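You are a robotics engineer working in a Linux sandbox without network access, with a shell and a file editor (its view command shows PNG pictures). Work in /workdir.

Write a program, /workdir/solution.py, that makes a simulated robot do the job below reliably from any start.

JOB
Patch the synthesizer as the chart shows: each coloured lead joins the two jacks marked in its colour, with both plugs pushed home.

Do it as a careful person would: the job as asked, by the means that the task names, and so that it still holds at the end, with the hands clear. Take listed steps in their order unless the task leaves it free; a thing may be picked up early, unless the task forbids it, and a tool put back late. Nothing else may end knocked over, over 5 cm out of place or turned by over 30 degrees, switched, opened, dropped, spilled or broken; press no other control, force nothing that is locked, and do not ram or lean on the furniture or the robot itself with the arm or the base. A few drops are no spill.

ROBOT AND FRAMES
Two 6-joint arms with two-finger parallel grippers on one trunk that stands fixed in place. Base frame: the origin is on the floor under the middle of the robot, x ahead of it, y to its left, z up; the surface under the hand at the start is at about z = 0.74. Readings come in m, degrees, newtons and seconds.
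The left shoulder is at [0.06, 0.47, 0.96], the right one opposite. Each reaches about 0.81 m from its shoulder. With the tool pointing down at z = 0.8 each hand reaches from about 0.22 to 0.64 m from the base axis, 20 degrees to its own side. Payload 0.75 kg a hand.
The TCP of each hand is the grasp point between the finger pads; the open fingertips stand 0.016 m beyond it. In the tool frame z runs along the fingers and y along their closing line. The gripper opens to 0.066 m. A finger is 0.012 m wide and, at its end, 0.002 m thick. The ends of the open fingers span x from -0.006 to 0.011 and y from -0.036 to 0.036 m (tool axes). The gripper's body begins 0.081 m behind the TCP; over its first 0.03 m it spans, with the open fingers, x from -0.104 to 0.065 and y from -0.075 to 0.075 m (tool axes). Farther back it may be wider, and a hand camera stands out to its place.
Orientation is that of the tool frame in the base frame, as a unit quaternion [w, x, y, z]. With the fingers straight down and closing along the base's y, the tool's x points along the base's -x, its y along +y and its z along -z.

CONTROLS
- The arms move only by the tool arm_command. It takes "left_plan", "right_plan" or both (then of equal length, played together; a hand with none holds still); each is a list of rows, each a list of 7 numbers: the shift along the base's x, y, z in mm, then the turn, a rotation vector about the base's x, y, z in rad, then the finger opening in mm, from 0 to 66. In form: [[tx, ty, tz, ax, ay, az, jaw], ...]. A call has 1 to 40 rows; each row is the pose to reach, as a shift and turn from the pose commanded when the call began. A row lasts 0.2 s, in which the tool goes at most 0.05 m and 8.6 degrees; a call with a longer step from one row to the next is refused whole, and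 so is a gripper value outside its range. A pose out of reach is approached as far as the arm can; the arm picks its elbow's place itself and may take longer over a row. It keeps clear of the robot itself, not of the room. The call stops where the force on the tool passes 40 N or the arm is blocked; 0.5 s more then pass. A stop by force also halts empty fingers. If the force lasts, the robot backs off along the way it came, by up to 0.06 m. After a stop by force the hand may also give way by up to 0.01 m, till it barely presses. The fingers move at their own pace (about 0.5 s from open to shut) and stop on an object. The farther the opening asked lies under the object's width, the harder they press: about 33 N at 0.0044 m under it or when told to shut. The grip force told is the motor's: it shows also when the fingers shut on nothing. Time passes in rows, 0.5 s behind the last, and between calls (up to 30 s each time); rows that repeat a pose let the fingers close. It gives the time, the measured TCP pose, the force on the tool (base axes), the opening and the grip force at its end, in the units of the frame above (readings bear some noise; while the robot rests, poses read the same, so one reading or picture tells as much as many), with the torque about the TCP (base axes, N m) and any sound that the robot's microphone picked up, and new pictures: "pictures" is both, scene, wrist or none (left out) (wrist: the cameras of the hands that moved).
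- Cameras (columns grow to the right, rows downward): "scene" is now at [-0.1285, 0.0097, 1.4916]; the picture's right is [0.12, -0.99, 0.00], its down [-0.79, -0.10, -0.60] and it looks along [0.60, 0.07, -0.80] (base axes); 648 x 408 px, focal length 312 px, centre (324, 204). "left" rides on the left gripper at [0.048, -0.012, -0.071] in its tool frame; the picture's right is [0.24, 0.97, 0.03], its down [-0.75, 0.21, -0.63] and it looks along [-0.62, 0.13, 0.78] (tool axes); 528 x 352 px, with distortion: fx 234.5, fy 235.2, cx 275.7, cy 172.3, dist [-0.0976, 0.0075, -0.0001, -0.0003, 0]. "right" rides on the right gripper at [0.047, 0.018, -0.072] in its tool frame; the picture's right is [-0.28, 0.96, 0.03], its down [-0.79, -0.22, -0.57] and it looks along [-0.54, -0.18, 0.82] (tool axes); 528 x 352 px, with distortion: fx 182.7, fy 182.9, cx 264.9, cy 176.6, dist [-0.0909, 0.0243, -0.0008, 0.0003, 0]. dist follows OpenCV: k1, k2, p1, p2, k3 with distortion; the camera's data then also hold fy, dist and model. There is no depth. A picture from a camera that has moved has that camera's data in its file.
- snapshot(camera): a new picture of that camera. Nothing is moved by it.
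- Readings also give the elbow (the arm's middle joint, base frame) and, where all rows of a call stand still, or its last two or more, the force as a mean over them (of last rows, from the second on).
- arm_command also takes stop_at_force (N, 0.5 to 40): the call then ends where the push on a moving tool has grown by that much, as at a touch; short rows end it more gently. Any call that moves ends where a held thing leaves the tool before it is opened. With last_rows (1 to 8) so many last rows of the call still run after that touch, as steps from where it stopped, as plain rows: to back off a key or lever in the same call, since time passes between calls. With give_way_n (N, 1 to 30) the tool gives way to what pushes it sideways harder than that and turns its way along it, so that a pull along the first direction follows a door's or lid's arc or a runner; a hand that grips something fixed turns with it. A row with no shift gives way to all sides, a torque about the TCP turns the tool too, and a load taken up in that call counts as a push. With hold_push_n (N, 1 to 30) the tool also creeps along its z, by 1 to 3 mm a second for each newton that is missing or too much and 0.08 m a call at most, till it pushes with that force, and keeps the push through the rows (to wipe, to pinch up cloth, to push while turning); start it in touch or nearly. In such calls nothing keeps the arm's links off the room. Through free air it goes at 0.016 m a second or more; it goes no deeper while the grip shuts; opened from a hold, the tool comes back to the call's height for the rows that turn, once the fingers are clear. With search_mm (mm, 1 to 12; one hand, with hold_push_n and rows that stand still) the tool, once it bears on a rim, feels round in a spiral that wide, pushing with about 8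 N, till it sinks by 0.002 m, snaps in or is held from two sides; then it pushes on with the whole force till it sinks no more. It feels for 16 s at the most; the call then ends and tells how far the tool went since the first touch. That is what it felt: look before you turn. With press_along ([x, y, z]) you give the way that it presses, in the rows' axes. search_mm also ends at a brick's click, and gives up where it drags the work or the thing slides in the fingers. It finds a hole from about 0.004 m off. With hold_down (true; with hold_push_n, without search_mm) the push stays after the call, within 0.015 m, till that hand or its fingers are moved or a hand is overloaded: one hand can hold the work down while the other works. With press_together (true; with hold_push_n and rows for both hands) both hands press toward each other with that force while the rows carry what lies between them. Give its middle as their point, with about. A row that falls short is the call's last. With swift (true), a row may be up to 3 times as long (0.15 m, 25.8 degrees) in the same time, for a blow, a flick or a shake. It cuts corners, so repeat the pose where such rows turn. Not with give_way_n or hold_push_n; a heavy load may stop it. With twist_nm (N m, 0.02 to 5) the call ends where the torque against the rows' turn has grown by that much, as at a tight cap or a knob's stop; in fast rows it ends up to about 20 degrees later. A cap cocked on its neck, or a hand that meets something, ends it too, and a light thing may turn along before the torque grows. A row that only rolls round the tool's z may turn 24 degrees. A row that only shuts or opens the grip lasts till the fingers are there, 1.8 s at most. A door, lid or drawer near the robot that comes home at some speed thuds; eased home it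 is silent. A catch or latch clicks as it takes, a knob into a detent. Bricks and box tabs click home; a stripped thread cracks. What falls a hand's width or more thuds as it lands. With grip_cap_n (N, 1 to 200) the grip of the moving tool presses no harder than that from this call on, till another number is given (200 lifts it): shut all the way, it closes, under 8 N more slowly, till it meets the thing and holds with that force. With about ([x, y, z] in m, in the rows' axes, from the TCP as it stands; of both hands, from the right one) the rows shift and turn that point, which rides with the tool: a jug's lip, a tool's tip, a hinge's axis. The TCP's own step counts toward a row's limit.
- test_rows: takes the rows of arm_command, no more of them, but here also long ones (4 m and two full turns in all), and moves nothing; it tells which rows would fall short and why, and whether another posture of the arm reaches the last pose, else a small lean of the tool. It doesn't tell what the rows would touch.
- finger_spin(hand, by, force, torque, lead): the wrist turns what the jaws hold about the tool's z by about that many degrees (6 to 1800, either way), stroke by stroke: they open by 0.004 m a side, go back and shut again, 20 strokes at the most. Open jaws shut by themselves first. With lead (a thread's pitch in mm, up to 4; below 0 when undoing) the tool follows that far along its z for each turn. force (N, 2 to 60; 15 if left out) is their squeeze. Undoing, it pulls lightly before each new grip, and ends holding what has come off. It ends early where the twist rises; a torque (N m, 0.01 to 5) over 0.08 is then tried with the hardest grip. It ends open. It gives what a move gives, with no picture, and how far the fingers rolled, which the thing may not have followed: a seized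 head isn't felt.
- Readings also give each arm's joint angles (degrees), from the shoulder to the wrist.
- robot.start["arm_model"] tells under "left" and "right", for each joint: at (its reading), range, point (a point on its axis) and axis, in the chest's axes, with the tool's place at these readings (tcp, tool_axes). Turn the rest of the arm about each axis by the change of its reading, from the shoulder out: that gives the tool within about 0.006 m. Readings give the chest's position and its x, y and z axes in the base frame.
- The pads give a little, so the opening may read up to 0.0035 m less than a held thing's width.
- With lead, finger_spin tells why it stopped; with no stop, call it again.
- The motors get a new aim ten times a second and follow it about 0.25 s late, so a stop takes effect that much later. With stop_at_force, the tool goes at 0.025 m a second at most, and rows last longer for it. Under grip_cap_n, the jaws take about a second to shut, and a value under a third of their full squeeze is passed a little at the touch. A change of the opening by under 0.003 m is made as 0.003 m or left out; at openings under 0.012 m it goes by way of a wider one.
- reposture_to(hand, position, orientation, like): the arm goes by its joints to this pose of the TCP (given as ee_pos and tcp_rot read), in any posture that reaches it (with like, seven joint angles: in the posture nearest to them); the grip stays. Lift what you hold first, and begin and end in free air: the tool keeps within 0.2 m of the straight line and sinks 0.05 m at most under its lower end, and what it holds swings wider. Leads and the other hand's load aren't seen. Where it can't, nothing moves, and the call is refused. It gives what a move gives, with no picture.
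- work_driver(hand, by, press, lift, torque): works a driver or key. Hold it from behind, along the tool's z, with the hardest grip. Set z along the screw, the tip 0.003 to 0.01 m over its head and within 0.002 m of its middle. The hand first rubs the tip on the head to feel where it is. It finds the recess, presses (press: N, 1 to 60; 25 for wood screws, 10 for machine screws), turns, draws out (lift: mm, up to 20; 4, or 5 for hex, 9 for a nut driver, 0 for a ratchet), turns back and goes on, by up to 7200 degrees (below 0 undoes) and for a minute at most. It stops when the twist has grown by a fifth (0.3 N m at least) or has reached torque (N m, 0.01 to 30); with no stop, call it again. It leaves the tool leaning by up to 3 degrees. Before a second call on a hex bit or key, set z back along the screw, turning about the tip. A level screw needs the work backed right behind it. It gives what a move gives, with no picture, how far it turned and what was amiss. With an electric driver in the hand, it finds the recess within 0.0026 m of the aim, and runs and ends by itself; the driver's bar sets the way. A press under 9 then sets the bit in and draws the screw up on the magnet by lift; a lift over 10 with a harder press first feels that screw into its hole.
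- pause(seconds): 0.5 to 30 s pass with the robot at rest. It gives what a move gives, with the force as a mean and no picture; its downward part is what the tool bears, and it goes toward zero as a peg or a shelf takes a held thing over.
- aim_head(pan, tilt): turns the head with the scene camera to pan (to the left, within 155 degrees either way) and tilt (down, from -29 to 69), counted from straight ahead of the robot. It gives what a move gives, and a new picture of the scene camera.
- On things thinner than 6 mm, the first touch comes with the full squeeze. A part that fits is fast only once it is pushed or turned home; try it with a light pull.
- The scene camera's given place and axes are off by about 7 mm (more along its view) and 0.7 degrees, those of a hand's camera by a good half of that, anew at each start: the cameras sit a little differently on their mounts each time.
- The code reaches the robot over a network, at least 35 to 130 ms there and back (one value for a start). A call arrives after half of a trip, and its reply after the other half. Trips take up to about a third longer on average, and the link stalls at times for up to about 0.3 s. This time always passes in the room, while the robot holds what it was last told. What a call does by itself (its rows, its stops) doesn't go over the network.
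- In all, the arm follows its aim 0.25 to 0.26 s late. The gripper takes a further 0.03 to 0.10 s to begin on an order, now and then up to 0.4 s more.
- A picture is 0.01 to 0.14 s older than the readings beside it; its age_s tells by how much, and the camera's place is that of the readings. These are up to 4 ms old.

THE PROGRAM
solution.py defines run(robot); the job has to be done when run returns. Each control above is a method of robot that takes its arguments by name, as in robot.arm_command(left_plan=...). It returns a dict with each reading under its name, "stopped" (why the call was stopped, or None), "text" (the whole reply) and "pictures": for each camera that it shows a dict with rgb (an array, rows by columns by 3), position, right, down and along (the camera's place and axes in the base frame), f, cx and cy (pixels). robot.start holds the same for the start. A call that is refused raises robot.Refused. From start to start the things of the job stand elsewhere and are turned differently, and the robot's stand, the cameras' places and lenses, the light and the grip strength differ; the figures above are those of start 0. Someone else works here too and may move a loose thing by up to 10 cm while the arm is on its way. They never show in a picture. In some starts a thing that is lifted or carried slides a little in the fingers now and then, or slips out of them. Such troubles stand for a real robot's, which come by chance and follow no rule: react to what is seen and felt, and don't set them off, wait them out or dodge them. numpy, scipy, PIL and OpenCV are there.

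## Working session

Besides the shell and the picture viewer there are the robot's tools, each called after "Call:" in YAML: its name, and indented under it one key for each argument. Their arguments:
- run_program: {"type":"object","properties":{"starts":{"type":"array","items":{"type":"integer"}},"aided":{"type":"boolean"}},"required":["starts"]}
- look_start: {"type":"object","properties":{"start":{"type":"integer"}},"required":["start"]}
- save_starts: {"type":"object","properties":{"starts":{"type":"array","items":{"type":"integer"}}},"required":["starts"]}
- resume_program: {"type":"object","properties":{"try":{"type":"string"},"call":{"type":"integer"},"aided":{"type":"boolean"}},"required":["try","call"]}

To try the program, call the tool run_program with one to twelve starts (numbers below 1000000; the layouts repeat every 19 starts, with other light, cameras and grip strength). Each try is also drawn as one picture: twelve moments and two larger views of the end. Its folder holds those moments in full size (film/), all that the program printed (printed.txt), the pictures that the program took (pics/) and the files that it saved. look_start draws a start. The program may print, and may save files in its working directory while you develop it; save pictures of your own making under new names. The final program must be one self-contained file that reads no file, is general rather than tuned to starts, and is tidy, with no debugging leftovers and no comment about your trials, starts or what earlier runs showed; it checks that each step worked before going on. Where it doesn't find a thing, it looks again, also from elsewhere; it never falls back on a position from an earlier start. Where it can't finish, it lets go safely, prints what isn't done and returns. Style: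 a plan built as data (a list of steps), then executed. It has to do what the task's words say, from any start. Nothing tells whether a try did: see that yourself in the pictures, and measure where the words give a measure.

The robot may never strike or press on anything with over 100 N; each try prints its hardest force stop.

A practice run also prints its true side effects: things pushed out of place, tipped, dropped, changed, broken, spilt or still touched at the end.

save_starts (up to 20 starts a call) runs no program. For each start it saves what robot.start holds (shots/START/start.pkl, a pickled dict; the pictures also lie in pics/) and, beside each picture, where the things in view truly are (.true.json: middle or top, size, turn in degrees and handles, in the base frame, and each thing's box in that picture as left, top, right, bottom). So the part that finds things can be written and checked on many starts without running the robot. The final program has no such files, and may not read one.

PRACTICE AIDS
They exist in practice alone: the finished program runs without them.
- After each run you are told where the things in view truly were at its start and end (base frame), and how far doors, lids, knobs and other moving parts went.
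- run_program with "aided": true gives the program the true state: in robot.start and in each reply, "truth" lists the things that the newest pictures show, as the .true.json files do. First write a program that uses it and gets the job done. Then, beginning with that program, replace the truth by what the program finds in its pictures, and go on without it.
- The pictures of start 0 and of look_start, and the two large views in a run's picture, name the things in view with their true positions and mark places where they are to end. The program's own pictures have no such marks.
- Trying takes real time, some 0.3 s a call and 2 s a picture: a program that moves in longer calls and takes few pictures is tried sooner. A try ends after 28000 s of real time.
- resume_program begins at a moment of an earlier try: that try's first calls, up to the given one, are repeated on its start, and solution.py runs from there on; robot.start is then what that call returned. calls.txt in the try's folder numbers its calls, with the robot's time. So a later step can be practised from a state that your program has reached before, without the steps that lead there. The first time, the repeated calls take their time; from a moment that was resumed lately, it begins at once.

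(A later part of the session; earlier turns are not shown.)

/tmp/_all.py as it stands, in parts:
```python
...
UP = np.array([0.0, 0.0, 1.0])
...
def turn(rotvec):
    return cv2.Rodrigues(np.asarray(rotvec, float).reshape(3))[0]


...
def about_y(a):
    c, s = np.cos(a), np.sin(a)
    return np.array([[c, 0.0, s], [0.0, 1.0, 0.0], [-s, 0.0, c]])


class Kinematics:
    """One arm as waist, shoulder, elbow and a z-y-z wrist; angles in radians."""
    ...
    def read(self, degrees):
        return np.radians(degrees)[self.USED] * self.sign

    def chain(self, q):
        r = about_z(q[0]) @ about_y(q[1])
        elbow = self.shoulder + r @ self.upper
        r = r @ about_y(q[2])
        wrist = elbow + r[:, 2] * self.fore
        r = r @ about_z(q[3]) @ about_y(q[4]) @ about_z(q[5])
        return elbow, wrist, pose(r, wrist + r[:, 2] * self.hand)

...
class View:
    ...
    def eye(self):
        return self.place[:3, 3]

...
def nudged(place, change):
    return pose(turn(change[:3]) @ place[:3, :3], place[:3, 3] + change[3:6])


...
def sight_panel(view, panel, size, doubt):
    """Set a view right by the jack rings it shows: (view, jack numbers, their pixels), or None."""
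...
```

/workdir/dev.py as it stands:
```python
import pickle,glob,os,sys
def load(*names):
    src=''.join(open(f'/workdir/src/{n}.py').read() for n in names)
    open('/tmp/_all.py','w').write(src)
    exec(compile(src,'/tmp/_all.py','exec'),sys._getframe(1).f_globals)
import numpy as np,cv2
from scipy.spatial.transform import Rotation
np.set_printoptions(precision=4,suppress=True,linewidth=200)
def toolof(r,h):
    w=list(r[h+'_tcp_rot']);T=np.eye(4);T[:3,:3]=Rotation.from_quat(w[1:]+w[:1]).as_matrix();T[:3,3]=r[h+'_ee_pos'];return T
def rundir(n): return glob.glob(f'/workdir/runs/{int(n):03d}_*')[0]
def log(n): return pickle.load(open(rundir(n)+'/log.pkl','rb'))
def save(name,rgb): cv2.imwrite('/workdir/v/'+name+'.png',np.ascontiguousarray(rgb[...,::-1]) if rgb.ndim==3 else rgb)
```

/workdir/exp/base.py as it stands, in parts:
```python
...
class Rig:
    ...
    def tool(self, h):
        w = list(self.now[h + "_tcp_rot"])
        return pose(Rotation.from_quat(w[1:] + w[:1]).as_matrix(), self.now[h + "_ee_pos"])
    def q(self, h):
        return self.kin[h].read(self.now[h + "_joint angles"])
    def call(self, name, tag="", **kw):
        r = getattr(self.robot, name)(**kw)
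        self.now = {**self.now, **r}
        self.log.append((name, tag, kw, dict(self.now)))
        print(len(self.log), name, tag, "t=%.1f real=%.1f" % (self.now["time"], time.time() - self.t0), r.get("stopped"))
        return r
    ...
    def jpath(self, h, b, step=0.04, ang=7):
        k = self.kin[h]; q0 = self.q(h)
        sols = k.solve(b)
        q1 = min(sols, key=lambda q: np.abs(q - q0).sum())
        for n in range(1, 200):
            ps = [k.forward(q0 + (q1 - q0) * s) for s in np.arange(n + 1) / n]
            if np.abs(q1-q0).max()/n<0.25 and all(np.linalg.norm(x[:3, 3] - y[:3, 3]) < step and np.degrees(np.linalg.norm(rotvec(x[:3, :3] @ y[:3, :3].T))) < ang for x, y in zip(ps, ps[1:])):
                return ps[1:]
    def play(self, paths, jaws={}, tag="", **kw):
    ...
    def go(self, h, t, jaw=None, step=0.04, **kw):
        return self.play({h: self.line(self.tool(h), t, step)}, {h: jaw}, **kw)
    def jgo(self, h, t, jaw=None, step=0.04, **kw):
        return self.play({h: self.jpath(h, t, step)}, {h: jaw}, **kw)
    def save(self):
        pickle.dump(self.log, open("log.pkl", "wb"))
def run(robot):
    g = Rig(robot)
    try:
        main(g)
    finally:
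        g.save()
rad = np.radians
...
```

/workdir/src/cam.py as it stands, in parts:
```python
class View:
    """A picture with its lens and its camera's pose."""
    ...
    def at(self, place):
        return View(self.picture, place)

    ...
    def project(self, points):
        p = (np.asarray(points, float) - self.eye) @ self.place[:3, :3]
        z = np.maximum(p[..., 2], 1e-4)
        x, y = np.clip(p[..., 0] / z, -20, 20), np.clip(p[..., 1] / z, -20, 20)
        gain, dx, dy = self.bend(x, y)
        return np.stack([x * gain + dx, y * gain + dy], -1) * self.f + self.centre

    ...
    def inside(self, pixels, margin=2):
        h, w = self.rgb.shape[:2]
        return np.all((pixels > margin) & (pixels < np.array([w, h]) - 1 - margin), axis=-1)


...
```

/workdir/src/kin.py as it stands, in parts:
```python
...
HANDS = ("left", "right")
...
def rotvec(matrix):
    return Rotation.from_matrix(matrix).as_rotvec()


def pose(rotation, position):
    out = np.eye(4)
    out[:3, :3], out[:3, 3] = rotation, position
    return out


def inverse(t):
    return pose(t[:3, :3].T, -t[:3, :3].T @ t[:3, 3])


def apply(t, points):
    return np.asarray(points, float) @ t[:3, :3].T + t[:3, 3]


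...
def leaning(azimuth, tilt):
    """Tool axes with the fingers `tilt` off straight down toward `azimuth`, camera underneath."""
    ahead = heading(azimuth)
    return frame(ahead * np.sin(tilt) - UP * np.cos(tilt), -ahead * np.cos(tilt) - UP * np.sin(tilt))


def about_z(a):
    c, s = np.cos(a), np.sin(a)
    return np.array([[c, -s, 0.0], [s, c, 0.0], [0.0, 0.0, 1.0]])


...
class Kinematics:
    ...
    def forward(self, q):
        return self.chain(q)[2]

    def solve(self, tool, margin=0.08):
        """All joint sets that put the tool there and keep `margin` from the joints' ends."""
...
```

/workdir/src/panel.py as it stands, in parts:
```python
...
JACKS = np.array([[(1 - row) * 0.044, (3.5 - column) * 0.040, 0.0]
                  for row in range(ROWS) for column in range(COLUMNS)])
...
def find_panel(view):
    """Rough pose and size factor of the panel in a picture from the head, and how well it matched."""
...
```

```bash
cd /workdir && cat > exp/e2.py <<'E'
PARK={"left":pose(leaning(rad(10), rad(30)), [0.40, 0.55, 1.15]),"right":pose(leaning(rad(-10), rad(30)), [0.40, -0.55, 1.15])}
def main(g):
    g.play({h: g.jpath(h, PARK[h]) for h in HANDS})
    r = g.call("aim_head", pan=5, tilt=50)
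    P,size,sc=find_panel(View(r["pictures"]["scene"]))
    rng=np.random.default_rng(int(size*1000))
    for h,s in (("left",1),("right",-1)):
        k=g.kin[h]
        mount=inverse(pose(Rotation.from_quat(np.roll(g.robot.start[h+"_tcp_rot"],-1)).as_matrix(),g.robot.start[h+"_ee_pos"]))@View(g.robot.start["pictures"][h]).told
        v=View(g.robot.start["pictures"][h])
        T=pose(leaning(rad(-60*s),rad(-25)),[0.42,0.38*s,0.90])
        g.jgo(h,T,jaw=66,pictures="wrist",tag="finger")
        for jaw in (45,30,14,0):
            g.go(h,T,jaw=jaw,pictures="wrist",tag="finger")
        g.go(h,pose(T[:3,:3],T[:3,3]+[0,0,.06]),jaw=66,pictures="wrist",tag="finger")
        todo=[]
        while len(todo)<24:
            p=apply(P,[rng.uniform(-.2,.02),s*rng.uniform(-.08,.3),rng.uniform(.10,.2)])
            T=pose(leaning(rng.uniform(-2.6,.8)*s,rad(rng.uniform(-40,70)))@about_z(rng.normal()*.2),p)
            qs=[q for q in k.solve(T) if q[4]>.25 and q[2]>.6 and abs(q[5])<2.3]
            if not qs or p[0]<.28: continue
            px=v.at(T@mount).project(apply(P,JACKS*size))
            if np.sum(v.inside(px,15)&((px[:,1]<110)|(abs(px[:,0]-270)<80)))<9: continue
            todo.append((qs[0],T))
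        while todo:
            i=int(np.argmin([np.abs(q-g.q(h)).sum() for q,T in todo]))
            g.jgo(h,todo.pop(i)[1],pictures="wrist",tag="cal")
        g.jgo(h,PARK[h])
E
cat src/kin.py src/cam.py src/panel.py exp/base.py exp/e2.py > solution.py
```

```text
(no output)
```

Call:
run_program:
  starts: [0,3,6,8]

```text
start 0: the program ran to its end; ended at 116 s after 64 calls; force stops 0; side effects: none; picture: runs/004_start0/film.png
truly, at the start (base frame, m): red patch lead middle [0.455, -0.305, 0.743]; red plug middle [0.41, -0.213, 0.747], turned 5.0 degrees; red plug middle [0.47, -0.182, 0.747], turned 179.0 degrees; orange patch lead middle [0.455, 0.467, 0.743]; orange plug middle [0.398, 0.38, 0.747], turned -9.0 degrees; orange plug middle [0.447, 0.344, 0.747], turned 147.0 degrees; yellow patch lead middle [0.321, 0.441, 0.743]; yellow plug middle [0.33, 0.324, 0.747], turned -169.0 degrees; yellow plug middle [0.383, 0.348, 0.747], turned -158.0 degrees; green patch lead middle [0.613, 0.449, 0.743]; green plug middle [0.578, 0.348, 0.747], turned 162.0 degrees; green plug middle [0.593, 0.337, 0.747], turned 15.0 degrees; teal patch lead middle [0.677, 0.425, 0.743]; teal plug middle [0.637, 0.321, 0.747], turned 75.0 degrees; teal plug middle [0.688, 0.31, 0.747], turned 171.0 degrees; blue patch lead middle [0.501, -0.273, 0.745]
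truly, at the end (base frame, m): red patch lead middle [0.455, -0.305, 0.743]; red plug middle [0.41, -0.213, 0.747], turned 5.0 degrees; red plug middle [0.47, -0.182, 0.747], turned 179.0 degrees; orange patch lead middle [0.455, 0.467, 0.743]; orange plug middle [0.398, 0.38, 0.747], turned -9.0 degrees; orange plug middle [0.447, 0.344, 0.747], turned 147.0 degrees; yellow patch lead middle [0.321, 0.441, 0.743]; yellow plug middle [0.33, 0.324, 0.747], turned -169.0 degrees; yellow plug middle [0.383, 0.348, 0.747], turned -158.0 degrees; green patch lead middle [0.613, 0.449, 0.743]; green plug middle [0.578, 0.348, 0.747], turned 162.0 degrees; green plug middle [0.593, 0.337, 0.747], turned 15.0 degrees; teal patch lead middle [0.677, 0.425, 0.743]; teal plug middle [0.637, 0.321, 0.747], turned 75.0 degrees; teal plug middle [0.688, 0.31, 0.747], turned 171.0 degrees; blue patch lead middle [0.501, -0.273, 0.745]
-2.404   9.7581] deg [ 0.0726 -0.6116  1.4039] q [59. 41. 54.  3. 94. 15.] F [-6.8, -11.6, -2.1] open 0.0656 0.1
52 arm_command cal t=89.0 real=65.9 None
    right err mm [-1.5448  5.4578 -9.0841] deg [-0.2045  0.4328  0.1955] q [51. 41. 58. -2. 99. 15.] F [8.0, 10.1, -0.8] open 0.0656 0.0
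53 arm_command cal t=91.0 real=67.3 None
    right err mm [-0.0218 -0.5398 -7.2756] deg [-0.3919  1.6973 -1.0397] q [ 47.  41.  41.   2.  99. -26.] F [1.3, 3.1, -2.3] open 0.0656 0.0
54 arm_command cal t=93.2 real=68.8 None
    right err mm [ 5.2393 -1.623   4.2824] deg [ 1.4538  2.5585 -0.1274] q [ 49.  38.  44.  -6.  98. -78.] F [12.2, 12.8, 3.2] open 0.0656 0.0
55 arm_command cal t=94.5 real=69.8 None
    right err mm [-3.5911 -0.679  -1.0179] deg [-0.0114  0.1218  0.5807] q [ 40.  37.  59.  -6.  85. -91.] F [10.8, 9.9, 0.2] open 0.0656 0.0
56 arm_command cal t=96.1 real=70.9 None
    right err mm [-0.4957  2.531   1.5971] deg [-0.6871 -0.3418  0.3843] q [ 38.  32.  64.  10.  83. -75.] F [10.0, 8.2, 0.7] open 0.0656 0.0
57 arm_command cal t=97.7 real=72.0 None
    right err mm [-1.3296 -4.6669  9.5736] deg [-0.6207 -1.1744 -0.7721] q [ 54.  32.  57.  15.  75. -47.] F [-7.5, -11.4, -3.0] open 0.0656 0.0
58 arm_command cal t=99.7 real=73.4 None
    right err mm [-1.72    4.4713  2.9477] deg [-0.0273 -0.9331 -0.0787] q [ 49.  34.  68.   8.  47. -11.] F [0.8, 0.3, 2.7] open 0.0656 0.0
59 arm_command cal t=100.9 real=74.4 None
    right err mm [  6.8333  -3.667  -11.8389] deg [-0.9865  1.0507 -0.9918] q [ 53.  23.  92.  15.  32. -23.] F [6.2, 9.1, -2.5] open 0.0656 0.1
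60 arm_command cal t=103.0 real=75.8 None
    right err mm [-3.1829  4.9359  1.6123] deg [0.5456 0.19   0.9463] q [  46.   16.  102.   86.   19. -109.] F [7.4, 7.1, -0.2] open 0.0656 0.1
61 arm_command cal t=105.6 real=77.5 None
    right err mm [-1.9881 -2.2234  9.2694] deg [ 1.0454  1.8571 -0.5874] q [  22.   46.   64.   59.   96. -130.] F [-9.0, -4.6, 0.9] open 0.0656 0.0
62 arm_command cal t=107.8 real=79.0 None
    right err mm [ 1.3628 -3.6936 -4.0014] deg [-0.2205  0.0504  1.1189] q [ 29.  49.  39.  32.  91. -84.] F [-13.7, -8.1, -2.1] open 0.0656 0.1
63 arm_command cal t=110.8 real=80.8 None
    right err mm [53.597  81.6795 12.9792] deg [-3.024  -0.9809 29.7966] q [ 60.  32.  84.  34.   4. -25.] F [7.2, 7.4, -4.4] open 0.0656 0.1
64 arm_command  t=115.5 real=83.2 None
    right err mm [ 3.   3.3 17.9] deg [-0.3159 -1.5325  0.9221] q [-14. -19.  95.   3.  73.  -5.] F [4.6, -1.4, 5.0] open 0.0656 0.0

start 3: the program ran to its end; ended at 126 s after 64 calls; force stops 0; side effects: none; picture: runs/004_start3/film.png
truly, at the start (base frame, m): red patch lead middle [0.265, -0.342, 0.748]; red plug middle [0.336, -0.243, 0.752], turned -24.0 degrees; red plug middle [0.358, -0.292, 0.752], turned -55.0 degrees; orange patch lead middle [0.465, 0.433, 0.748]; orange plug middle [0.418, 0.333, 0.752], turned 121.0 degrees; orange plug middle [0.441, 0.319, 0.752], turned -6.0 degrees; yellow patch lead middle [0.363, 0.347, 0.748]; yellow plug middle [0.31, 0.246, 0.752], turned -4.0 degrees; yellow plug middle [0.344, 0.235, 0.752], turned -7.0 degrees; green patch lead middle [0.583, 0.421, 0.748]; green plug middle [0.547, 0.323, 0.752], turned 172.0 degrees; green plug middle [0.562, 0.304, 0.752], turned 2.0 degrees; teal patch lead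 middle [0.694, 0.382, 0.748]; teal plug middle [0.658, 0.266, 0.752], turned -4.0 degrees; teal plug middle [0.729, 0.274, 0.752], turned 12.0 degrees; blue patch lead middle [0.405, -0.334, 0.748]
truly, at the end (base frame, m): red patch lead middle [0.265, -0.342, 0.748]; red plug middle [0.336, -0.243, 0.752], turned -24.0 degrees; red plug middle [0.358, -0.292, 0.752], turned -55.0 degrees; orange patch lead middle [0.465, 0.433, 0.748]; orange plug middle [0.418, 0.333, 0.752], turned 121.0 degrees; orange plug middle [0.441, 0.319, 0.752], turned -6.0 degrees; yellow patch lead middle [0.363, 0.347, 0.748]; yellow plug middle [0.31, 0.246, 0.752], turned -4.0 degrees; yellow plug middle [0.344, 0.235, 0.752], turned -7.0 degrees; green patch lead middle [0.583, 0.421, 0.748]; green plug middle [0.547, 0.323, 0.752], turned 172.0 degrees; green plug middle [0.562, 0.304, 0.752], turned 2.0 degrees; teal patch lead middle [0.694, 0.382, 0.748]; teal plug middle [0.658, 0.266, 0.752], turned -4.0 degrees; teal plug middle [0.729, 0.274, 0.752], turned 12.0 degrees; blue patch lead middle [0.405, -0.334, 0.748]
  2.1622 -4.9381] deg [ 0.2199  1.1681 -0.0482] q [ 61.  15.  93. -37.  81. -70.] F [4.7, 6.8, 0.4] open 0.066 0.0
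52 arm_command cal t=95.7 real=68.2 None
    right err mm [-6.3875 -2.7544  4.0475] deg [-2.5396 -0.1926 -0.2612] q [ 54.  19.  93. -16.  55.  23.] F [-4.1, -5.1, -0.6] open 0.066 0.1
53 arm_command cal t=96.9 real=69.2 None
    right err mm [ 3.6483  5.4238 -1.5406] deg [-0.513  -0.5273 -0.0653] q [ 52.   8. 106.  -5.  56.  30.] F [4.0, 5.6, -0.2] open 0.066 0.1
54 arm_command cal t=98.4 real=70.4 None
    right err mm [-4.0907 -5.8355  0.2673] deg [ 0.4845  1.2769 -0.8823] q [ 38.  12. 101.   4.  46.  -6.] F [-6.6, -2.8, -1.2] open 0.066 0.1
55 arm_command cal t=100.2 real=71.7 None
    right err mm [ 7.1794  0.8731 -2.4217] deg [-0.2819  0.0689  0.3357] q [ 61.  -1. 119. -15.  19.   6.] F [5.1, 5.7, 0.2] open 0.066 0.0
56 arm_command cal t=101.8 real=72.9 None
    right err mm [0.3497 2.2605 3.3174] deg [ 0.1214 -0.6877 -0.0331] q [ 66.  -8. 121. -46.  39.  48.] F [4.5, 6.3, 0.4] open 0.066 0.1
57 arm_command cal t=103.7 real=74.3 None
    right err mm [-0.7503 -1.0566  5.7078] deg [ 0.454  -0.3815  0.03  ] q [ 74.   3. 137. -95.  46. 128.] F [0.7, 0.7, 3.2] open 0.066 0.0
58 arm_command cal t=106.4 real=76.0 None
    right err mm [-4.1334 -0.9137 -3.1084] deg [-1.5146 -0.4629  0.4503] q [ 72.  28.  78. -30.  83. 102.] F [-3.7, -9.1, -0.7] open 0.066 0.0
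59 arm_command cal t=112.5 real=79.5 None
    right err mm [ 0.6695  1.3661 -4.519 ] deg [-2.3162  1.8263 -0.2216] q [ 34.  31.  68.  43.  86. -93.] F [-2.3, -2.4, -0.3] open 0.066 0.1
60 arm_command cal t=114.0 real=80.6 None
    right err mm [1.1229 0.0084 0.0901] deg [ 0.3738  0.4762 -0.8934] q [  21.   42.   55.   50.  111. -118.] F [-11.8, -4.2, -2.1] open 0.066 0.0
61 arm_command cal t=115.9 real=82.0 None
    right err mm [0.1542 2.1482 0.1023] deg [0.1033 0.2044 1.931 ] q [  15.   14.  100.   38.   74. -117.] F [8.0, 1.9, -1.6] open 0.066 0.0
62 arm_command cal t=117.2 real=83.0 None
    right err mm [ 1.3214 -4.9073 -1.3414] deg [-0.8895 -0.215  -0.3644] q [  18.   10.  117.   51.   55. -115.] F [7.6, 1.8, -2.2] open 0.066 0.0
63 arm_command cal t=119.4 real=84.5 None
    right err mm [-1.422  -0.8025  2.1576] deg [-1.116  -0.2985 -0.7583] q [  41.   15.  117.  114.   29. -128.] F [-4.8, -4.7, 1.0] open 0.066 0.2
64 arm_command  t=125.5 real=87.7 None
    right err mm [ 4.2  7.5 -3.9] deg [-0.2024  0.3551  0.6693] q [-13. -19.  98.   2.  71.  -4.] F [1.0, 0.1, -3.5] open 0.066 0.0

start 6: the program ran to its end; ended at 128 s after 64 calls; force stops 0; side effects: none; picture: runs/004_start6/film.png
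truly, at the start (base frame, m): red patch lead middle [0.449, -0.342, 0.739]; red plug middle [0.407, -0.229, 0.743], turned -174.0 degrees; red plug middle [0.477, -0.231, 0.743], turned 176.0 degrees; orange patch lead middle [0.453, 0.454, 0.741]; orange plug middle [0.403, 0.357, 0.743], turned 168.0 degrees; orange plug middle [0.442, 0.334, 0.743], turned 169.0 degrees; yellow patch lead middle [0.348, 0.415, 0.742]; yellow plug middle [0.292, 0.299, 0.744], turned -161.0 degrees; yellow plug middle [0.316, 0.346, 0.743], turned 114.0 degrees; green patch lead middle [0.572, 0.447, 0.739]; green plug middle [0.536, 0.345, 0.743], turned 6.0 degrees; green plug middle [0.585, 0.326, 0.743], turned 173.0 degrees; teal patch lead middle [0.658, 0.366, 0.739]; teal plug middle [0.664, 0.248, 0.743], turned 19.0 degrees; teal plug middle [0.731, 0.275, 0.743], turned -167.0 degrees; blue patch lead middle [0.663, -0.227, 0.739]
truly, at the end (base frame, m): red patch lead middle [0.449, -0.342, 0.739]; red plug middle [0.407, -0.229, 0.743], turned -174.0 degrees; red plug middle [0.477, -0.231, 0.743], turned 176.0 degrees; orange patch lead middle [0.453, 0.454, 0.741]; orange plug middle [0.403, 0.357, 0.743], turned 168.0 degrees; orange plug middle [0.442, 0.334, 0.743], turned 169.0 degrees; yellow patch lead middle [0.348, 0.415, 0.742]; yellow plug middle [0.292, 0.299, 0.744], turned -161.0 degrees; yellow plug middle [0.316, 0.346, 0.743], turned 114.0 degrees; green patch lead middle [0.572, 0.447, 0.739]; green plug middle [0.536, 0.345, 0.743], turned 6.0 degrees; green plug middle [0.585, 0.326, 0.743], turned 173.0 degrees; teal patch lead middle [0.658, 0.366, 0.739]; teal plug middle [0.664, 0.248, 0.743], turned 19.0 degrees; teal plug middle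 [0.731, 0.275, 0.743], turned -167.0 degrees; blue patch lead middle [0.663, -0.227, 0.739]
 err mm [ 3.0791 -0.0931  7.4061] deg [ 1.021  -0.3812 -0.549 ] q [ 56.   9. 111. -22.  33.  26.] F [0.8, 1.0, 3.2] open 0.0655 0.1
52 arm_command cal t=99.7 real=71.7 None
    right err mm [-6.9464  0.3141 -7.565 ] deg [-0.8969  0.5019  0.7498] q [ 53.  14.  95. -11.  42.  10.] F [-6.1, -7.0, -0.5] open 0.0655 0.1
53 arm_command cal t=101.8 real=73.2 None
    right err mm [6.0181 3.8309 7.993 ] deg [ 0.1345 -1.2101  0.7617] q [52. 15. 96. -1. 65. 32.] F [0.5, 2.0, 1.9] open 0.0655 0.0
54 arm_command cal t=103.6 real=74.5 None
    right err mm [  1.6932  -3.7682 -11.0078] deg [-1.5135  0.8677 -1.8146] q [54. 14. 87. -7. 99.  2.] F [-0.5, -2.0, -2.6] open 0.0655 0.1
55 arm_command cal t=107.0 real=76.5 None
    right err mm [-0.7285  3.1226  7.7376] deg [-2.0899 -1.4667  1.2984] q [36. 14. 92. 20. 81. 66.] F [4.2, 3.0, 1.6] open 0.0655 0.0
56 arm_command cal t=108.2 real=77.5 None
    right err mm [ 2.2662 -5.9795 -2.6934] deg [-0.4368  0.3648 -1.3239] q [ 36.  36.  60.  37. 101.  74.] F [-9.6, -7.0, -2.1] open 0.0655 0.1
57 arm_command cal t=110.8 real=79.3 None
    right err mm [-6.0599  3.5373 -3.7774] deg [-1.2327  1.3269  1.4013] q [ 62.  54.  35. -24.  92. 102.] F [-8.3, -14.7, -1.5] open 0.0655 0.0
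58 arm_command cal t=112.2 real=80.5 None
    right err mm [  3.2664   4.6862 -10.6295] deg [-0.3115  0.2397  0.6501] q [ 77.  46.  50. -42.  94. 104.] F [3.8, 16.7, -0.5] open 0.0655 0.1
59 arm_command cal t=113.8 real=81.7 None
    right err mm [-1.3274 -2.29    9.1034] deg [ 1.029   0.1079 -0.8874] q [ 64.  19.  99. -41.  53.  91.] F [3.2, 8.6, -1.4] open 0.0655 0.1
60 arm_command cal t=115.0 real=82.6 None
    right err mm [ 3.1623 -0.9718  2.8626] deg [0.2758 0.5312 0.0471] q [ 49.   9. 107. -31.  47.  61.] F [5.0, 6.6, -1.4] open 0.0655 0.1
61 arm_command cal t=116.6 real=83.8 None
    right err mm [-0.4267  0.0357  6.9123] deg [-0.2454  0.0655  0.6121] q [ 76.  -3. 136. -65.  61. 119.] F [2.0, 5.5, -1.6] open 0.0655 0.0
62 arm_command cal t=119.2 real=85.5 None
    right err mm [-6.8168 -4.9914 -7.2844] deg [-0.0167  0.3656  0.183 ] q [ 72.  34.  90. -99.  31. 128.] F [-3.5, -8.1, 2.2] open 0.0655 0.1
63 arm_command cal t=122.2 real=87.4 None
    right err mm [ 4.4261  5.9597 -2.4314] deg [0.1746 1.6196 0.2187] q [ 48.  14. 118. -74. -24.  53.] F [5.2, 7.3, -2.0] open 0.0655 0.0
64 arm_command  t=127.8 real=90.3 None
    right err mm [ 2.9 -0.4  1. ] deg [-0.6947  0.3981  0.3007] q [-14. -19.  97.   2.  72.  -5.] F [-0.3, 1.9, -4.4] open 0.0655 0.0

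start 8: the program ran to its end; ended at 124 s after 64 calls; force stops 0; side effects: none; picture: runs/004_start8/film.png
truly, at the start (base frame, m): red patch lead middle [0.378, -0.221, 0.736]; red plug middle [0.386, -0.148, 0.742], turned 87.0 degrees; red plug middle [0.379, -0.096, 0.739], turned 20.0 degrees; orange patch lead middle [0.4, 0.467, 0.736]; orange plug middle [0.377, 0.359, 0.739], turned 174.0 degrees; orange plug middle [0.413, 0.357, 0.739], turned 26.0 degrees; yellow patch lead middle [0.371, 0.397, 0.736]; yellow plug middle [0.288, 0.311, 0.739], turned -35.0 degrees; yellow plug middle [0.362, 0.287, 0.739], turned -23.0 degrees; green patch lead middle [0.538, 0.528, 0.737]; green plug middle [0.559, 0.439, 0.739], turned -75.0 degrees; green plug middle [0.528, 0.428, 0.739], turned -154.0 degrees; teal patch lead middle [0.639, 0.393, 0.736]; teal plug middle [0.537, 0.31, 0.739], turned -38.0 degrees; teal plug middle [0.724, 0.295, 0.739], turned -136.0 degrees; blue patch lead middle [0.392, -0.339, 0.736]
truly, at the end (base frame, m): red patch lead middle [0.378, -0.221, 0.736]; red plug middle [0.386, -0.148, 0.742], turned 87.0 degrees; red plug middle [0.379, -0.096, 0.739], turned 20.0 degrees; orange patch lead middle [0.4, 0.467, 0.736]; orange plug middle [0.377, 0.359, 0.739], turned 174.0 degrees; orange plug middle [0.413, 0.357, 0.739], turned 26.0 degrees; yellow patch lead middle [0.371, 0.397, 0.736]; yellow plug middle [0.288, 0.311, 0.739], turned -35.0 degrees; yellow plug middle [0.362, 0.287, 0.739], turned -23.0 degrees; green patch lead middle [0.538, 0.528, 0.737]; green plug middle [0.559, 0.439, 0.739], turned -75.0 degrees; green plug middle [0.528, 0.428, 0.739], turned -154.0 degrees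; teal patch lead middle [0.639, 0.393, 0.736]; teal plug middle [0.537, 0.31, 0.739], turned -38.0 degrees; teal plug middle [0.724, 0.295, 0.739], turned -136.0 degrees; blue patch lead middle [0.392, -0.339, 0.736]
044  1.3522 -1.6666] deg [0.6565 1.7341 0.0418] q [51. 10. 98. -2. 49. 10.] F [5.5, 7.1, 1.0] open 0.066 0.1
52 arm_command cal t=97.4 real=69.0 None
    right err mm [ 0.8844 -1.4494  1.7872] deg [-0.0564  0.1047  0.5175] q [ 45.  -4. 119. -14.  28.  13.] F [4.5, 5.7, -0.5] open 0.066 0.2
53 arm_command cal t=99.0 real=70.2 None
    right err mm [ 0.4803 -4.285   3.645 ] deg [-0.2038 -0.9467 -0.6082] q [ 49.  -2. 119. -44.  24.  51.] F [-1.8, -3.2, 0.8] open 0.066 0.1
54 arm_command cal t=100.8 real=71.5 None
    right err mm [-2.93   -1.2599 -1.2852] deg [-0.0263  0.3504  0.2687] q [ 68.  22.  99. -46.  30.  58.] F [-2.2, -6.1, 1.0] open 0.066 0.2
55 arm_command cal t=102.6 real=72.8 None
    right err mm [ 4.0741  0.941  -0.052 ] deg [-0.2271 -0.231   0.1972] q [ 72.  31.  93. -92.  39.  96.] F [-1.4, -5.4, 2.4] open 0.066 0.1
56 arm_command cal t=104.2 real=74.1 None
    right err mm [ 0.398  3.472 -9.418] deg [-1.4439 -0.4906  0.153 ] q [ 77.  30.  94. -87.  52. 121.] F [2.7, 8.7, -3.3] open 0.066 0.1
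57 arm_command cal t=105.5 real=75.0 None
    right err mm [-1.3714 -4.6573  9.7285] deg [ 1.4878 -0.1992 -1.2449] q [ 77.  36.  80. -68.  46.  96.] F [-2.0, -10.2, 0.4] open 0.066 0.1
58 arm_command cal t=106.5 real=75.9 None
    right err mm [ 0.3957  2.6546 -2.7245] deg [-0.6108  0.1291  0.906 ] q [ 83.  39.  68. -66.  60.  96.] F [-1.7, -11.0, 0.5] open 0.066 0.0
59 arm_command cal t=108.8 real=77.4 None
    right err mm [-0.4327  6.5046  4.6058] deg [-0.1815 -0.2725 -0.3723] q [ 68.   3. 119. -61.  47. 107.] F [2.5, 6.0, -2.1] open 0.066 0.0
60 arm_command cal t=111.6 real=79.1 None
    right err mm [-3.1531 -3.8266 -7.5387] deg [ 0.3879  2.4827 -0.3413] q [  36.   -0.  121. -128.  -32.  129.] F [2.1, 0.9, -4.6] open 0.066 0.0
61 arm_command cal t=113.4 real=80.4 None
    right err mm [ 2.2686 -3.5423  5.379 ] deg [ 0.5081  0.351  -0.1865] q [  39.    8.  101. -134.  -44.  106.] F [-6.0, -4.5, -0.4] open 0.066 0.0
62 arm_command cal t=115.4 real=81.7 None
    right err mm [-4.3548  0.5693  3.2862] deg [0.4232 1.0366 1.0418] q [  35.   14.   94. -165.  -66.   96.] F [-6.7, -4.4, -0.6] open 0.066 0.0
63 arm_command cal t=117.6 real=83.3 None
    right err mm [6.5395 1.4826 3.9811] deg [ 0.1777 -1.0123 -0.8764] q [  42.   17.  114. -102.  -42.   58.] F [2.0, -0.2, 3.4] open 0.066 0.2
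64 arm_command  t=124.2 real=86.9 None
    right err mm [ 1.1  0.7 -9.2] deg [ 0.2189  1.5178 -0.0703] q [-14. -19.  99.   2.  72.  -4.] F [1.3, 0.5, -4.3] open 0.066 0.1
```

```bash
cd /workdir; ls runs; df -h . | tail -1
```

```text
002_start1
003_start0
004_start0
004_start3
004_start6
004_start8
/dev/vda        252G  1.7G   80G   2% /
```

```bash
cd /workdir && cat >> dev.py <<'E'
def logof(name): return pickle.load(open('/workdir/runs/'+name+'/log.pkl','rb'))
E
cat > t.py <<'E'
from dev import *; load('kin','cam','panel')
D={}
for s in (0,3,6,8):
    L=logof(f'004_start{s}')
    v=View(L[1][3]['pictures']['scene'])
    P,size,sc=find_panel(v)
    obs=[('scene',L[1][3],v,sight_panel(v,P,size,(.02,.01)))]
    for n,tag,kw,r in L[2:]:
        if 'pictures' not in kw: continue
        for h,p in r['pictures'].items():
            v=View(p);o=sight_panel(v,P,size,(0.06,0.012))
            if o and len(o[1])>=5: obs.append((h,r,v,o))
            else: print(s,h,tag,o and len(o[1]),end='; ')
    D[s]=(P,size,obs)
pickle.dump(D,open('/tmp/cal.pkl','wb'))
E
python3 t.py
cat > t2.py <<'E'
from dev import *; load('kin','cam','panel')
D=pickle.load(open('/tmp/cal.pkl','rb'))
def axes(k,q):
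    e,w,T=k.chain(q); r0=about_z(q[0]); r2=r0@about_y(q[1]+q[2]); r3=r2@about_z(q[3])
    return np.array([UP,r0[:,1],r0[:,1],r2[:,2],r3[:,1],T[:3,2]]),np.array([k.shoulder,k.shoulder,e,w,w,w]),e,w,T
def grav(k,q):
    A,Pn,e,w,T=axes(k,q)
    ms=[(0.8,k.shoulder+(e-k.shoulder)*.7,2),(0.32,e+(w-e)*.35,3),(0.41,e+(w-e)*.84,3),(0.115,w+T[:3,2]*.047,5),(0.55,apply(T,[-0.012,0,-.09]),6)]
    t=np.zeros(6)
    for m,p,n in ms: t[:n]+=np.sum(np.cross(p-Pn[:n],[0,0,-9.81*m])*A[:n],1)
    return t
for s,(P,size,obs) in D.items():
    st=obs[0][1]; K={h:Kinematics(st['arm_model'][h],pose(np.eye(3),[0,0,.96])) for h in HANDS}
    good=[o for o in obs[1:] if len(o[3][1])>=8]
    Q=[K[h].read(r[h+'_joint angles']) for h,r,v,o in good]
    G=[grav(K[h],q) for (h,*_),q in zip(good,Q)]
    AX=[axes(K[h],q)[:2] for (h,*_),q in zip(good,Q)]
    def res(x,mode,full=False):
        PP=pose(about_z(x[3])@P[:3,:3],P[:3,3]+x[:3]); out=[]
        for (h,r,v,o),q,g,(A,Pn) in zip(good,Q,G,AX):
            y=x[5:29] if h=='left' else x[29:]
            dq=y[:6]+y[12:18]*g*(mode>0)+y[18:24]*np.tanh(g/.02)*(mode>1)
            C=v.told@pose(turn(y[6:9]),y[9:12])
            for a,p,d in list(zip(A,Pn,dq))[::-1]:
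                R=turn(a*d);C=pose(R,p-R@p)@C
            M=inverse(P)@o[0].place; M[:3,3]*=1+x[4]; M=PP@M
            out.append(np.r_[(M[:3,3]-C[:3,3])*1000,cv2.Rodrigues(M[:3,:3]@C[:3,:3].T)[0].ravel()*57.3*4])
        if full: return np.array(out)
        pri=np.r_[[.02]*3,.05,.05,np.tile(np.r_[[.03]*6,[.005]*3,[.003]*3,[.01,.01,.01,.05,.05,.05],[.01]*6],2)]
        return np.r_[np.ravel(out),x/pri*.4]
    for mode in (0,1,2):
        f=least_squares(res,np.zeros(53),args=(mode,),loss='soft_l1',x_scale=.01,max_nfev=15)
        e=res(f.x,mode,True)
        print(s,mode,'med',np.median(np.abs(e),0)/[1,1,1,4,4,4],'max',np.abs(e).max(0)/[1,1,1,4,4,4],'panel',P[:3,3]+f.x[:3],size*(1+f.x[4]))
        if mode:
          for y in (f.x[5:29],f.x[29:]): print('    off',np.degrees(y[:6]).round(1),'cam',np.degrees(y[6:9]).round(1),(y[9:12]*1000).round(1),'sag',np.degrees(y[13:18]).round(2),'lash',np.degrees(y[19:]).round(2))
E
python3 t2.py
```

```text
0 left finger 4; 0 left finger 3; 0 left finger 2; 0 left finger None; 0 left finger None; 0 right finger None; 0 right finger None; 0 right finger None; 0 right finger None; 0 right finger None; 0 right finger 2; 3 left finger 4; 3 left finger 3; 3 left finger None; 3 right finger 3; 3 right finger None; 3 right finger None; 3 right finger None; 6 left finger 3; 6 left finger 2; 6 left finger None; 6 left finger None; 6 right finger None; 6 right finger None; 6 right finger None; 6 right finger None; 6 right finger 2; 6 right finger 2; 6 right cal 4; 8 left finger 4; 8 left finger 2; 8 left finger 2; 8 left finger None; 8 right finger None; 8 right finger None; 8 right finger None; 8 right finger None; 8 right finger None; 8 right finger None; 0 0 med [0.3086 0.3048 0.5317 0.0718 0.0629 0.0513] max [1.4329 1.2303 3.1212 0.2503 0.4173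 0.2081] panel [0.509  0.09   0.7972] 1.030308839989281
0 1 med [0.3592 0.3    0.5237 0.0721 0.0524 0.0442] max [1.3918 1.2628 2.7929 0.2526 0.4118 0.2199] panel [0.5088 0.0902 0.7971] 1.0297028798830574
    off [ 0.6  0.1 -0.6  1.6  2.7 -0.1] cam [0.  0.3 0.3] [-1.6 -1.   5.4] sag [ 0.    0.28 -0.04  0.03  1.14] lash [ 0. -0.  0.  0. -0.]
    off [ 1.7  0.2 -0.2 -1.8 -2.2 -0.4] cam [0.  0.1 0.1] [-5.6 -3.5 -1.6] sag [-0.01  0.06  0.15  0.09 -0.74] lash [0. 0. 0. 0. 0.]
0 2 med [0.3358 0.3118 0.5085 0.0605 0.0577 0.0469] max [1.4263 1.1654 2.8445 0.2814 0.3971 0.1874] panel [0.5088 0.0902 0.7972] 1.0295599605081824
    off [ 0.6  0.1 -0.5  1.6  2.8 -0.1] cam [0.  0.3 0.3] [-1.6 -1.   5.5] sag [ 0.    0.27 -0.26  0.3   0.04] lash [ 0.01 -0.06  0.08 -0.04  0.12]
    off [ 1.7  0.1 -0.2 -1.8 -2.2 -0.4] cam [0.  0.1 0.1] [-5.6 -3.4 -1.6] sag [-0.01  0.07  0.12  0.07 -0.03] lash [ 0.02 -0.02  0.01  0.01 -0.05]
3 0 med [0.3486 0.2264 0.429  0.0917 0.0797 0.0604] max [1.2967 1.4764 1.4274 0.2918 0.3132 0.184 ] panel [0.4888 0.0214 0.8084] 1.0840854943435176
3 1 med [0.3642 0.2794 0.372  0.113  0.0713 0.0648] max [1.3202 1.3668 1.187  0.3031 0.2965 0.1761] panel [0.4884 0.0213 0.8083] 1.0840266884682788
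    off [-0.2 -0.1 -0.7 -1.5 -2.4 -1.3] cam [ 0.7 -0.5 -0.4] [-1.1  1.1 14.4] sag [-0.01  0.19  0.31 -0.22 -0.41] lash [-0. -0.  0. -0. -0.]
    off [-0.9 -0.3 -0.5  0.5  0.8 -2.5] cam [0.  0.2 0.1] [-2.6  4.7  3.8] sag [ 0.04  0.05  0.12  0.   -1.25] lash [0. 0. 0. 0. 0.]
3 2 med [0.3604 0.2925 0.3598 0.1118 0.0714 0.0607] max [1.3401 1.367  1.1812 0.2963 0.2687 0.176 ] panel [0.4884 0.0213 0.8083] 1.084049714576997
    off [-0.2 -0.1 -0.5 -1.5 -2.4 -1.2] cam [ 0.6 -0.4 -0.5] [-1.3  1.1 14.4] sag [-0.01  0.18  0.34 -0.16 -0.01] lash [-0.03 -0.22 -0.01 -0.01 -0.02]
    off [-0.9 -0.2 -0.4  0.5  0.8 -2.5] cam [0.  0.2 0. ] [-2.6  4.8  3.8] sag [ 0.04  0.05  0.22  0.16 -0.02] lash [-0.08 -0.16 -0.04 -0.05 -0.09]
6 0 med [0.3341 0.2212 0.3611 0.0689 0.0788 0.0488] max [1.4893 0.9467 2.2164 0.2333 0.42   0.2626] panel [0.4364 0.0329 0.7995] 1.0929671629406879
6 1 med [0.3503 0.2893 0.3718 0.0798 0.1102 0.1365] max [1.2276 0.8659 2.3192 0.4707 0.4449 0.4475] panel [0.4363 0.0322 0.7992] 1.0934224076594132
    off [-0.2  0.2 -0.  -0.5 -0.9 -2.2] cam [ 0.   1.  -1.9] [-2.9  3.3  0.7] sag [-0.01 -0.1  -0.03  0.09 -0.01] lash [ 0. -0.  0.  0. -0.]
    off [ 0.8  0.  -0.1 -3.3  0.3 -0.9] cam [ 0.4  0.7 -0.5] [ -3.1   2.9 -10.4] sag [ 0.01 -0.09  0.19  0.16  0.  ] lash [0. 0. 0. 0. 0.]
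6 2 med [0.384  0.2611 0.3413 0.0751 0.089  0.2193] max [1.6392 1.0812 2.0893 0.2495 0.514  0.4971] panel [0.4369 0.0329 0.7991] 1.0935717704092411
    off [ 0.   0.1 -0.2 -0.6 -0.9 -2.8] cam [ 0.1  0.9 -1.6] [-2.4  3.4  0.9] sag [-0.02  0.01 -0.2   0.27  0.  ] lash [ 0.1  -0.15  0.02 -0.03  0.2 ]
    off [ 0.8  0.2 -0.2 -3.2  0.3 -1.4] cam [ 0.2  0.4 -0.5] [ -2.3   2.9 -10.3] sag [-0.01 -0.09  0.33  0.43 -0.  ] lash [ 0.13 -0.13 -0.06 -0.04 -0.06]
8 0 med [0.3093 0.3264 0.6727 0.0836 0.1312 0.06  ] max [29.9325  7.1303  9.6944  2.1352  4.1665  0.9034] panel [0.4244 0.1028 0.7885] 0.9703667264758399
8 1 med [0.351  0.2811 0.6627 0.0992 0.1038 0.0594] max [29.9593  6.7088  9.8931  2.0321  4.0733  0.9026] panel [0.4241 0.1034 0.7888] 0.9702961329337205
    off [-1.5  0.  -0.7  3.4  1.1  0.9] cam [-0.1 -0.4  0.4] [ 1.8 -2.2  4.8] sag [ 0.03  0.09  0.29  0.43 -0.01] lash [-0. -0. -0.  0. -0.]
    off [-0.4 -0.1  0.4  0.6  1.7 -1.5] cam [-0.   0.3 -1.2] [-0.2 -1.2  1.9] sag [ 0.01 -0.04 -0.38 -0.16  0.  ] lash [0. 0. 0. 0. 0.]
8 2 med [0.3681 0.3075 0.6488 0.1085 0.0997 0.0588] max [30.0397  5.9916  9.6729  2.1193  4.182   0.9183] panel [0.4235 0.1035 0.7892] 0.9701571711922254
    off [-1.5 -0.2 -0.2  3.4  1.   0.8] cam [-0.1 -0.5  0.5] [ 1.8 -2.2  4.8] sag [ 0.06  0.03  0.34  0.31 -0.  ] lash [-0.14 -0.17 -0.03  0.   -0.09]
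    off [-0.4 -0.1  0.1  0.6  1.7 -1.4] cam [-0.   0.4 -1.3] [-0.2 -1.   1.9] sag [ 0.01  0.01 -0.38 -0.    0.  ] lash [-0.1   0.12  0.04 -0.02  0.  ]
```

```bash
cd /workdir && cat > t2.py <<'E'
from dev import *; load('kin','cam','panel')
def axes(k,q):
    e,w,T=k.chain(q); r0=about_z(q[0]); r2=r0@about_y(q[1]+q[2]); r3=r2@about_z(q[3])
    return np.array([UP,r0[:,1],r0[:,1],r2[:,2],r3[:,1],T[:3,2]]),np.array([k.shoulder,k.shoulder,e,w,w,w]),e,w,T
for s in (3,6,8):
  L=logof(f'004_start{s}'); st=pickle.load(open(f'shots/{s}/start.pkl','rb'))
  for h in HANDS:
    k=Kinematics(st['arm_model'][h],pose(np.eye(3),[0,0,.96]))
    C=toolof(st,h);C[:3,:3]=np.diag([-1,1,-1.]);rec=[]
    for n,tag,kw,r in L:
        if h+'_plan' not in kw: continue
        row=np.array(kw[h+'_plan'][-1]);C=pose(turn(row[3:6])@C[:3,:3],C[:3,3]+row[:3]/1000)
        q=k.read(r[h+'_joint angles']);A,Pn,e,w,T=axes(k,q)
        tau=np.sum(A*(np.cross(T[:3,3]-Pn,r[h+'_force'])+r[h+'_moment']),1)
        rec.append((C,q,tau))
    def gaps(x):
        return np.array([min(k.solve(nudged(C,np.r_[0,0,0,x[:3]]),0),key=lambda a:np.abs(a-q).sum())-q for C,q,t in rec])
    tau=np.array([t for C,q,t in rec]);Q=np.array([q for C,q,t in rec])
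    f=least_squares(lambda x:np.degrees(gaps(x)+tau*x[3:]).ravel(),np.zeros(9),loss='soft_l1',f_scale=.2,x_scale=.01)
    G=np.degrees(gaps(f.x));dq=np.degrees(np.diff(Q,axis=0))
    print(s,h,'off',f.x[:3]*1000,'K',(1/f.x[3:]).round(1),'res',np.median(np.abs(f.fun.reshape(-1,6)),0).round(2))
    print('   up',np.array([np.median(G[1:,j][dq[:,j]>2]) for j in range(6)]).round(2),np.array([np.std(G[1:,j][dq[:,j]>2]) for j in range(6)]).round(2),'down',np.array([np.median(G[1:,j][dq[:,j]<-2]) for j in range(6)]).round(2),np.array([np.std(G[1:,j][dq[:,j]<-2]) for j in range(6)]).round(2))
    if s==3 and h=='left':
        for g,d in list(zip(G[1:],dq))[:16]: print('      ',g.round(2),d.round(1))
E
python3 t2.py
```

```text
3 left off [ 0.9768 -0.1728  6.4093] K [-993.5  146.1  244.3  126.7  704.4   12.6] res [0.19 0.49 0.34 0.29 0.27 0.18]
   up [ 0.27 -0.21  0.07  0.39 -0.06  0.31] [0.11 0.23 0.3  0.54 0.39 0.16] down [-0.06 -1.42 -0.8  -0.4  -0.34 -0.48] [0.14 0.33 0.39 0.17 0.22 0.44]
       [-0.22  0.06 -0.34  0.22 -0.09  0.13] [-36.9  39.3  -1.   18.9  10.4  27.7]
       [-0.47  0.24 -1.11  0.21  0.14 -0.14] [-0.2  1.2 -0.1  0.5  0.3  0.1]
       [-0.23 -0.05 -0.94  0.18 -0.04 -0.33] [-0.5  0.4 -1.   0.   0.4  0. ]
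       [-0.01 -0.4  -0.58  0.18 -0.28 -0.51] [ 0.   0.   0.   0.  -0.2 -0.1]
       [ 0.15 -0.63 -0.36  0.27 -0.09 -0.57] [ 0.   0.   0.  -0.1 -0.1 -0.3]
       [ 0.31 -1.35 -0.79  0.2   0.02 -0.01] [ 0.  -3.6 -5.3  0.1  9.7  2.3]
       [ 0.11 -0.   -1.62 -0.36 -0.08 -0.05] [-15.7   0.9  -2.6 -15.5 -28.8 -11.9]
       [-0.19 -1.63  0.63 -0.28 -0.62  0.61] [-5.2 -9.4  3.4 -8.2 10.6 25.2]
       [ 0.39  0.08 -1.36 -0.44 -0.13  0.21] [  3.1  12.2 -10.7 -12.5  -2.7  35.2]
       [ 0.13 -0.56 -0.8   0.8  -0.22 -0.67] [ 3.6  0.3 -5.9 33.9 11.5 -9. ]
       [-0.06 -0.21 -0.98  0.54 -0.04 -0.66] [-20.8   8.4  -8.6   2.2   5.3 -18.5]
       [ 0.27 -0.46 -0.93  0.44 -0.42  0.4 ] [ 6.4  8.5 -4.6 21.2 -2.8 34.4]
       [ 0.15 -0.74 -0.18 -0.35 -0.77 -0.24] [ 23.2   1.5 -12.9 -33.6   6.3  -7.6]
       [-0.05 -0.46 -0.68 -0.4  -0.24  0.31] [  0.    2.2  -8.9 -14.1   6.5   8.2]
       [ 0.23 -0.08 -0.45 -0.66  0.37  0.47] [ 18.7   0.2   8.9 -29.8  11.5  36.1]
       [ 0.38 -1.6  -0.22 -0.45 -0.24 -0.49] [  4.3 -13.9  28.   -8.7 -20.8 -19.7]
3 right off [ 0.3507 -0.4847  8.8046] K [ 907.8   98.3  292.6 -307.2 3237.7   16.6] res [0.2  0.6  0.37 0.22 0.24 0.23]
   up [ 0.2  -0.46  0.13  0.3  -0.05  0.6 ] [0.15 0.26 0.2  0.41 0.41 0.17] down [-0.3  -1.7  -0.81 -0.25 -0.32 -0.2 ] [0.21 0.29 0.45 0.28 0.27 0.25]
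6 left off [ 0.9751 -0.6666  6.7827] K [ 467.1  411.9  201.6  -86.6 -935.6   17.4] res [0.16 0.58 0.4  0.35 0.23 0.26]
   up [ 0.33 -0.32  0.05  0.32  0.15  0.12] [0.23 0.2  0.23 0.46 0.2  0.22] down [-0.12 -1.47 -1.22 -0.44 -0.24 -0.55] [0.14 0.36 0.4  0.29 0.42 0.4 ]
6 right off [0.182  0.1741 7.7812] K [-4076.7    92.7   184.6  -380.2 -1448.3    14. ] res [0.19 0.62 0.42 0.34 0.16 0.26]
   up [ 0.11 -0.19  0.34  0.4   0.03  0.66] [0.17 0.33 0.38 0.24 0.17 0.55] down [-0.33 -1.58 -1.11 -0.16 -0.3  -0.17] [0.19 0.61 0.49 0.62 0.27 0.23]
8 left off [0.9457 0.7928 6.3543] K [1973.8   65.6  304.5 -381.4 -946.5   15.2] res [0.22 0.62 0.36 0.34 0.28 0.15]
   up [ 0.34 -0.08  0.16  0.19  0.09  0.39] [0.16 0.2  0.32 0.3  0.32 0.34] down [-0.19 -1.09 -0.68 -0.44 -0.75 -0.37] [0.18 0.42 0.54 0.29 0.42 0.35]
8 right off [ 3.543   0.1024 10.0555] K [4521.2  224.   169.9  234.6  615.6    8.4] res [0.22 0.48 0.53 0.34 0.34 0.53]
   up [-0.09 -0.2  -0.11  0.15 -0.04  0.98] [0.18 0.29 0.45 0.55 0.26 0.36] down [-0.43 -1.37 -1.18 -0.29 -0.49  0.07] [0.23 0.44 0.44 0.42 0.41 0.43]
```

```bash
cd /workdir && python3 - <<'E'
s=open('exp/base.py').read()
s=s.replace('''def run(robot):
    g = Rig(robot)
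    try:
        main(g)
    finally:
        g.save()''','''_out=open("out.txt","w")
import builtins, traceback
def print(*a,**k): builtins.print(*a,**k,file=_out,flush=True)
def run(robot):
    g = Rig(robot)
    try:
        main(g)
    except Exception:
        print(traceback.format_exc()); builtins.print(traceback.format_exc()[-600:])
    finally:
        g.save()''')
open('exp/base.py','w').write(s)
E
cat > exp/e3.py <<'E'
PARK={"left":pose(leaning(rad(10), rad(30)), [0.40, 0.55, 1.15]),"right":pose(leaning(rad(-10), rad(30)), [0.40, -0.55, 1.15])}
def main(g):
    T=pose(leaning(rad(-20),rad(40)),[.47,.1,.92])
    g.play({"right": g.jpath("right", PARK["right"]),"left":g.jpath("left",T)})
    r=g.call("reposture_to",hand="left",position=list(T[:3,3]),orientation=list(np.roll(Rotation.from_matrix(T[:3,:3]).as_quat(),1)))
    print(r["text"])
    k=g.kin["left"];C=T.copy()
    def show():
        q=g.q("left");qc=min(k.solve(C),key=lambda a:np.abs(a-q).sum())
        print("  cmd",((C[:3,3]-T[:3,3])*1000).round(1),"meas",((g.tool("left")[:3,3]-T[:3,3])*1000).round(1),"q",np.degrees(q),"gap",np.degrees(qc-q).round(2),g.now["left_force"],g.now["left_moment"])
    show()
    for i in range(2):
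        g.call("pause",seconds=2);show()
    for ax in (0,2):
        for d in [2]*5+[-2]*10+[2]*5:
            row=[0.]*6+[66.];row[ax]=d;C[ax,3]+=d/1000
            g.call("arm_command",left_plan=[row]);show()
    for i in range(2):
        g.call("pause",seconds=2);show()
    for j in range(6):
      for d in (2,.3,.3,-.3,-.3,-.3,-.3,-.3,-.3,-.3,-.3):
        q=g.q("left");qc=min(k.solve(C),key=lambda a:np.abs(a-q).sum());qc[j]+=rad(d);N=k.forward(qc)
        row=[*((N-C)[:3,3]*1000),*rotvec(N[:3,:3]@C[:3,:3].T),66];C=N
        g.call("arm_command",left_plan=[list(map(float,row))]);show()
E
cat src/kin.py src/cam.py src/panel.py exp/base.py exp/e3.py > solution.py
```

```text
(no output)
```

Call:
run_program:
  starts: [0]

```text
start 0: the program ran to its end; ended at 102 s after 112 calls; force stops 0; side effects: none; picture: runs/005_start0/film.png
truly, at the start (base frame, m): red patch lead middle [0.455, -0.305, 0.743]; red plug middle [0.41, -0.213, 0.747], turned 5.0 degrees; red plug middle [0.47, -0.182, 0.747], turned 179.0 degrees; orange patch lead middle [0.455, 0.467, 0.743]; orange plug middle [0.398, 0.38, 0.747], turned -9.0 degrees; orange plug middle [0.447, 0.344, 0.747], turned 147.0 degrees; yellow patch lead middle [0.321, 0.441, 0.743]; yellow plug middle [0.33, 0.324, 0.747], turned -169.0 degrees; yellow plug middle [0.383, 0.348, 0.747], turned -158.0 degrees; green patch lead middle [0.613, 0.449, 0.743]; green plug middle [0.578, 0.348, 0.747], turned 162.0 degrees; green plug middle [0.593, 0.337, 0.747], turned 15.0 degrees; teal patch lead middle [0.677, 0.425, 0.743]; teal plug middle [0.637, 0.321, 0.747], turned 75.0 degrees; teal plug middle [0.688, 0.31, 0.747], turned 171.0 degrees; blue patch lead middle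 [0.501, -0.273, 0.745]
truly, at the end (base frame, m): red patch lead middle [0.455, -0.305, 0.743]; red plug middle [0.41, -0.213, 0.747], turned 5.0 degrees; red plug middle [0.47, -0.182, 0.747], turned 179.0 degrees; orange patch lead middle [0.455, 0.467, 0.743]; orange plug middle [0.398, 0.38, 0.747], turned -9.0 degrees; orange plug middle [0.447, 0.344, 0.747], turned 147.0 degrees; yellow patch lead middle [0.321, 0.441, 0.743]; yellow plug middle [0.33, 0.324, 0.747], turned -169.0 degrees; yellow plug middle [0.383, 0.348, 0.747], turned -158.0 degrees; green patch lead middle [0.613, 0.449, 0.743]; green plug middle [0.578, 0.348, 0.747], turned 162.0 degrees; green plug middle [0.593, 0.337, 0.747], turned 15.0 degrees; teal patch lead middle [0.677, 0.425, 0.743]; teal plug middle [0.637, 0.321, 0.747], turned 75.0 degrees; teal plug middle [0.688, 0.31, 0.747], turned 171.0 degrees; blue patch lead middle [0.501, -0.273, 0.745]
```

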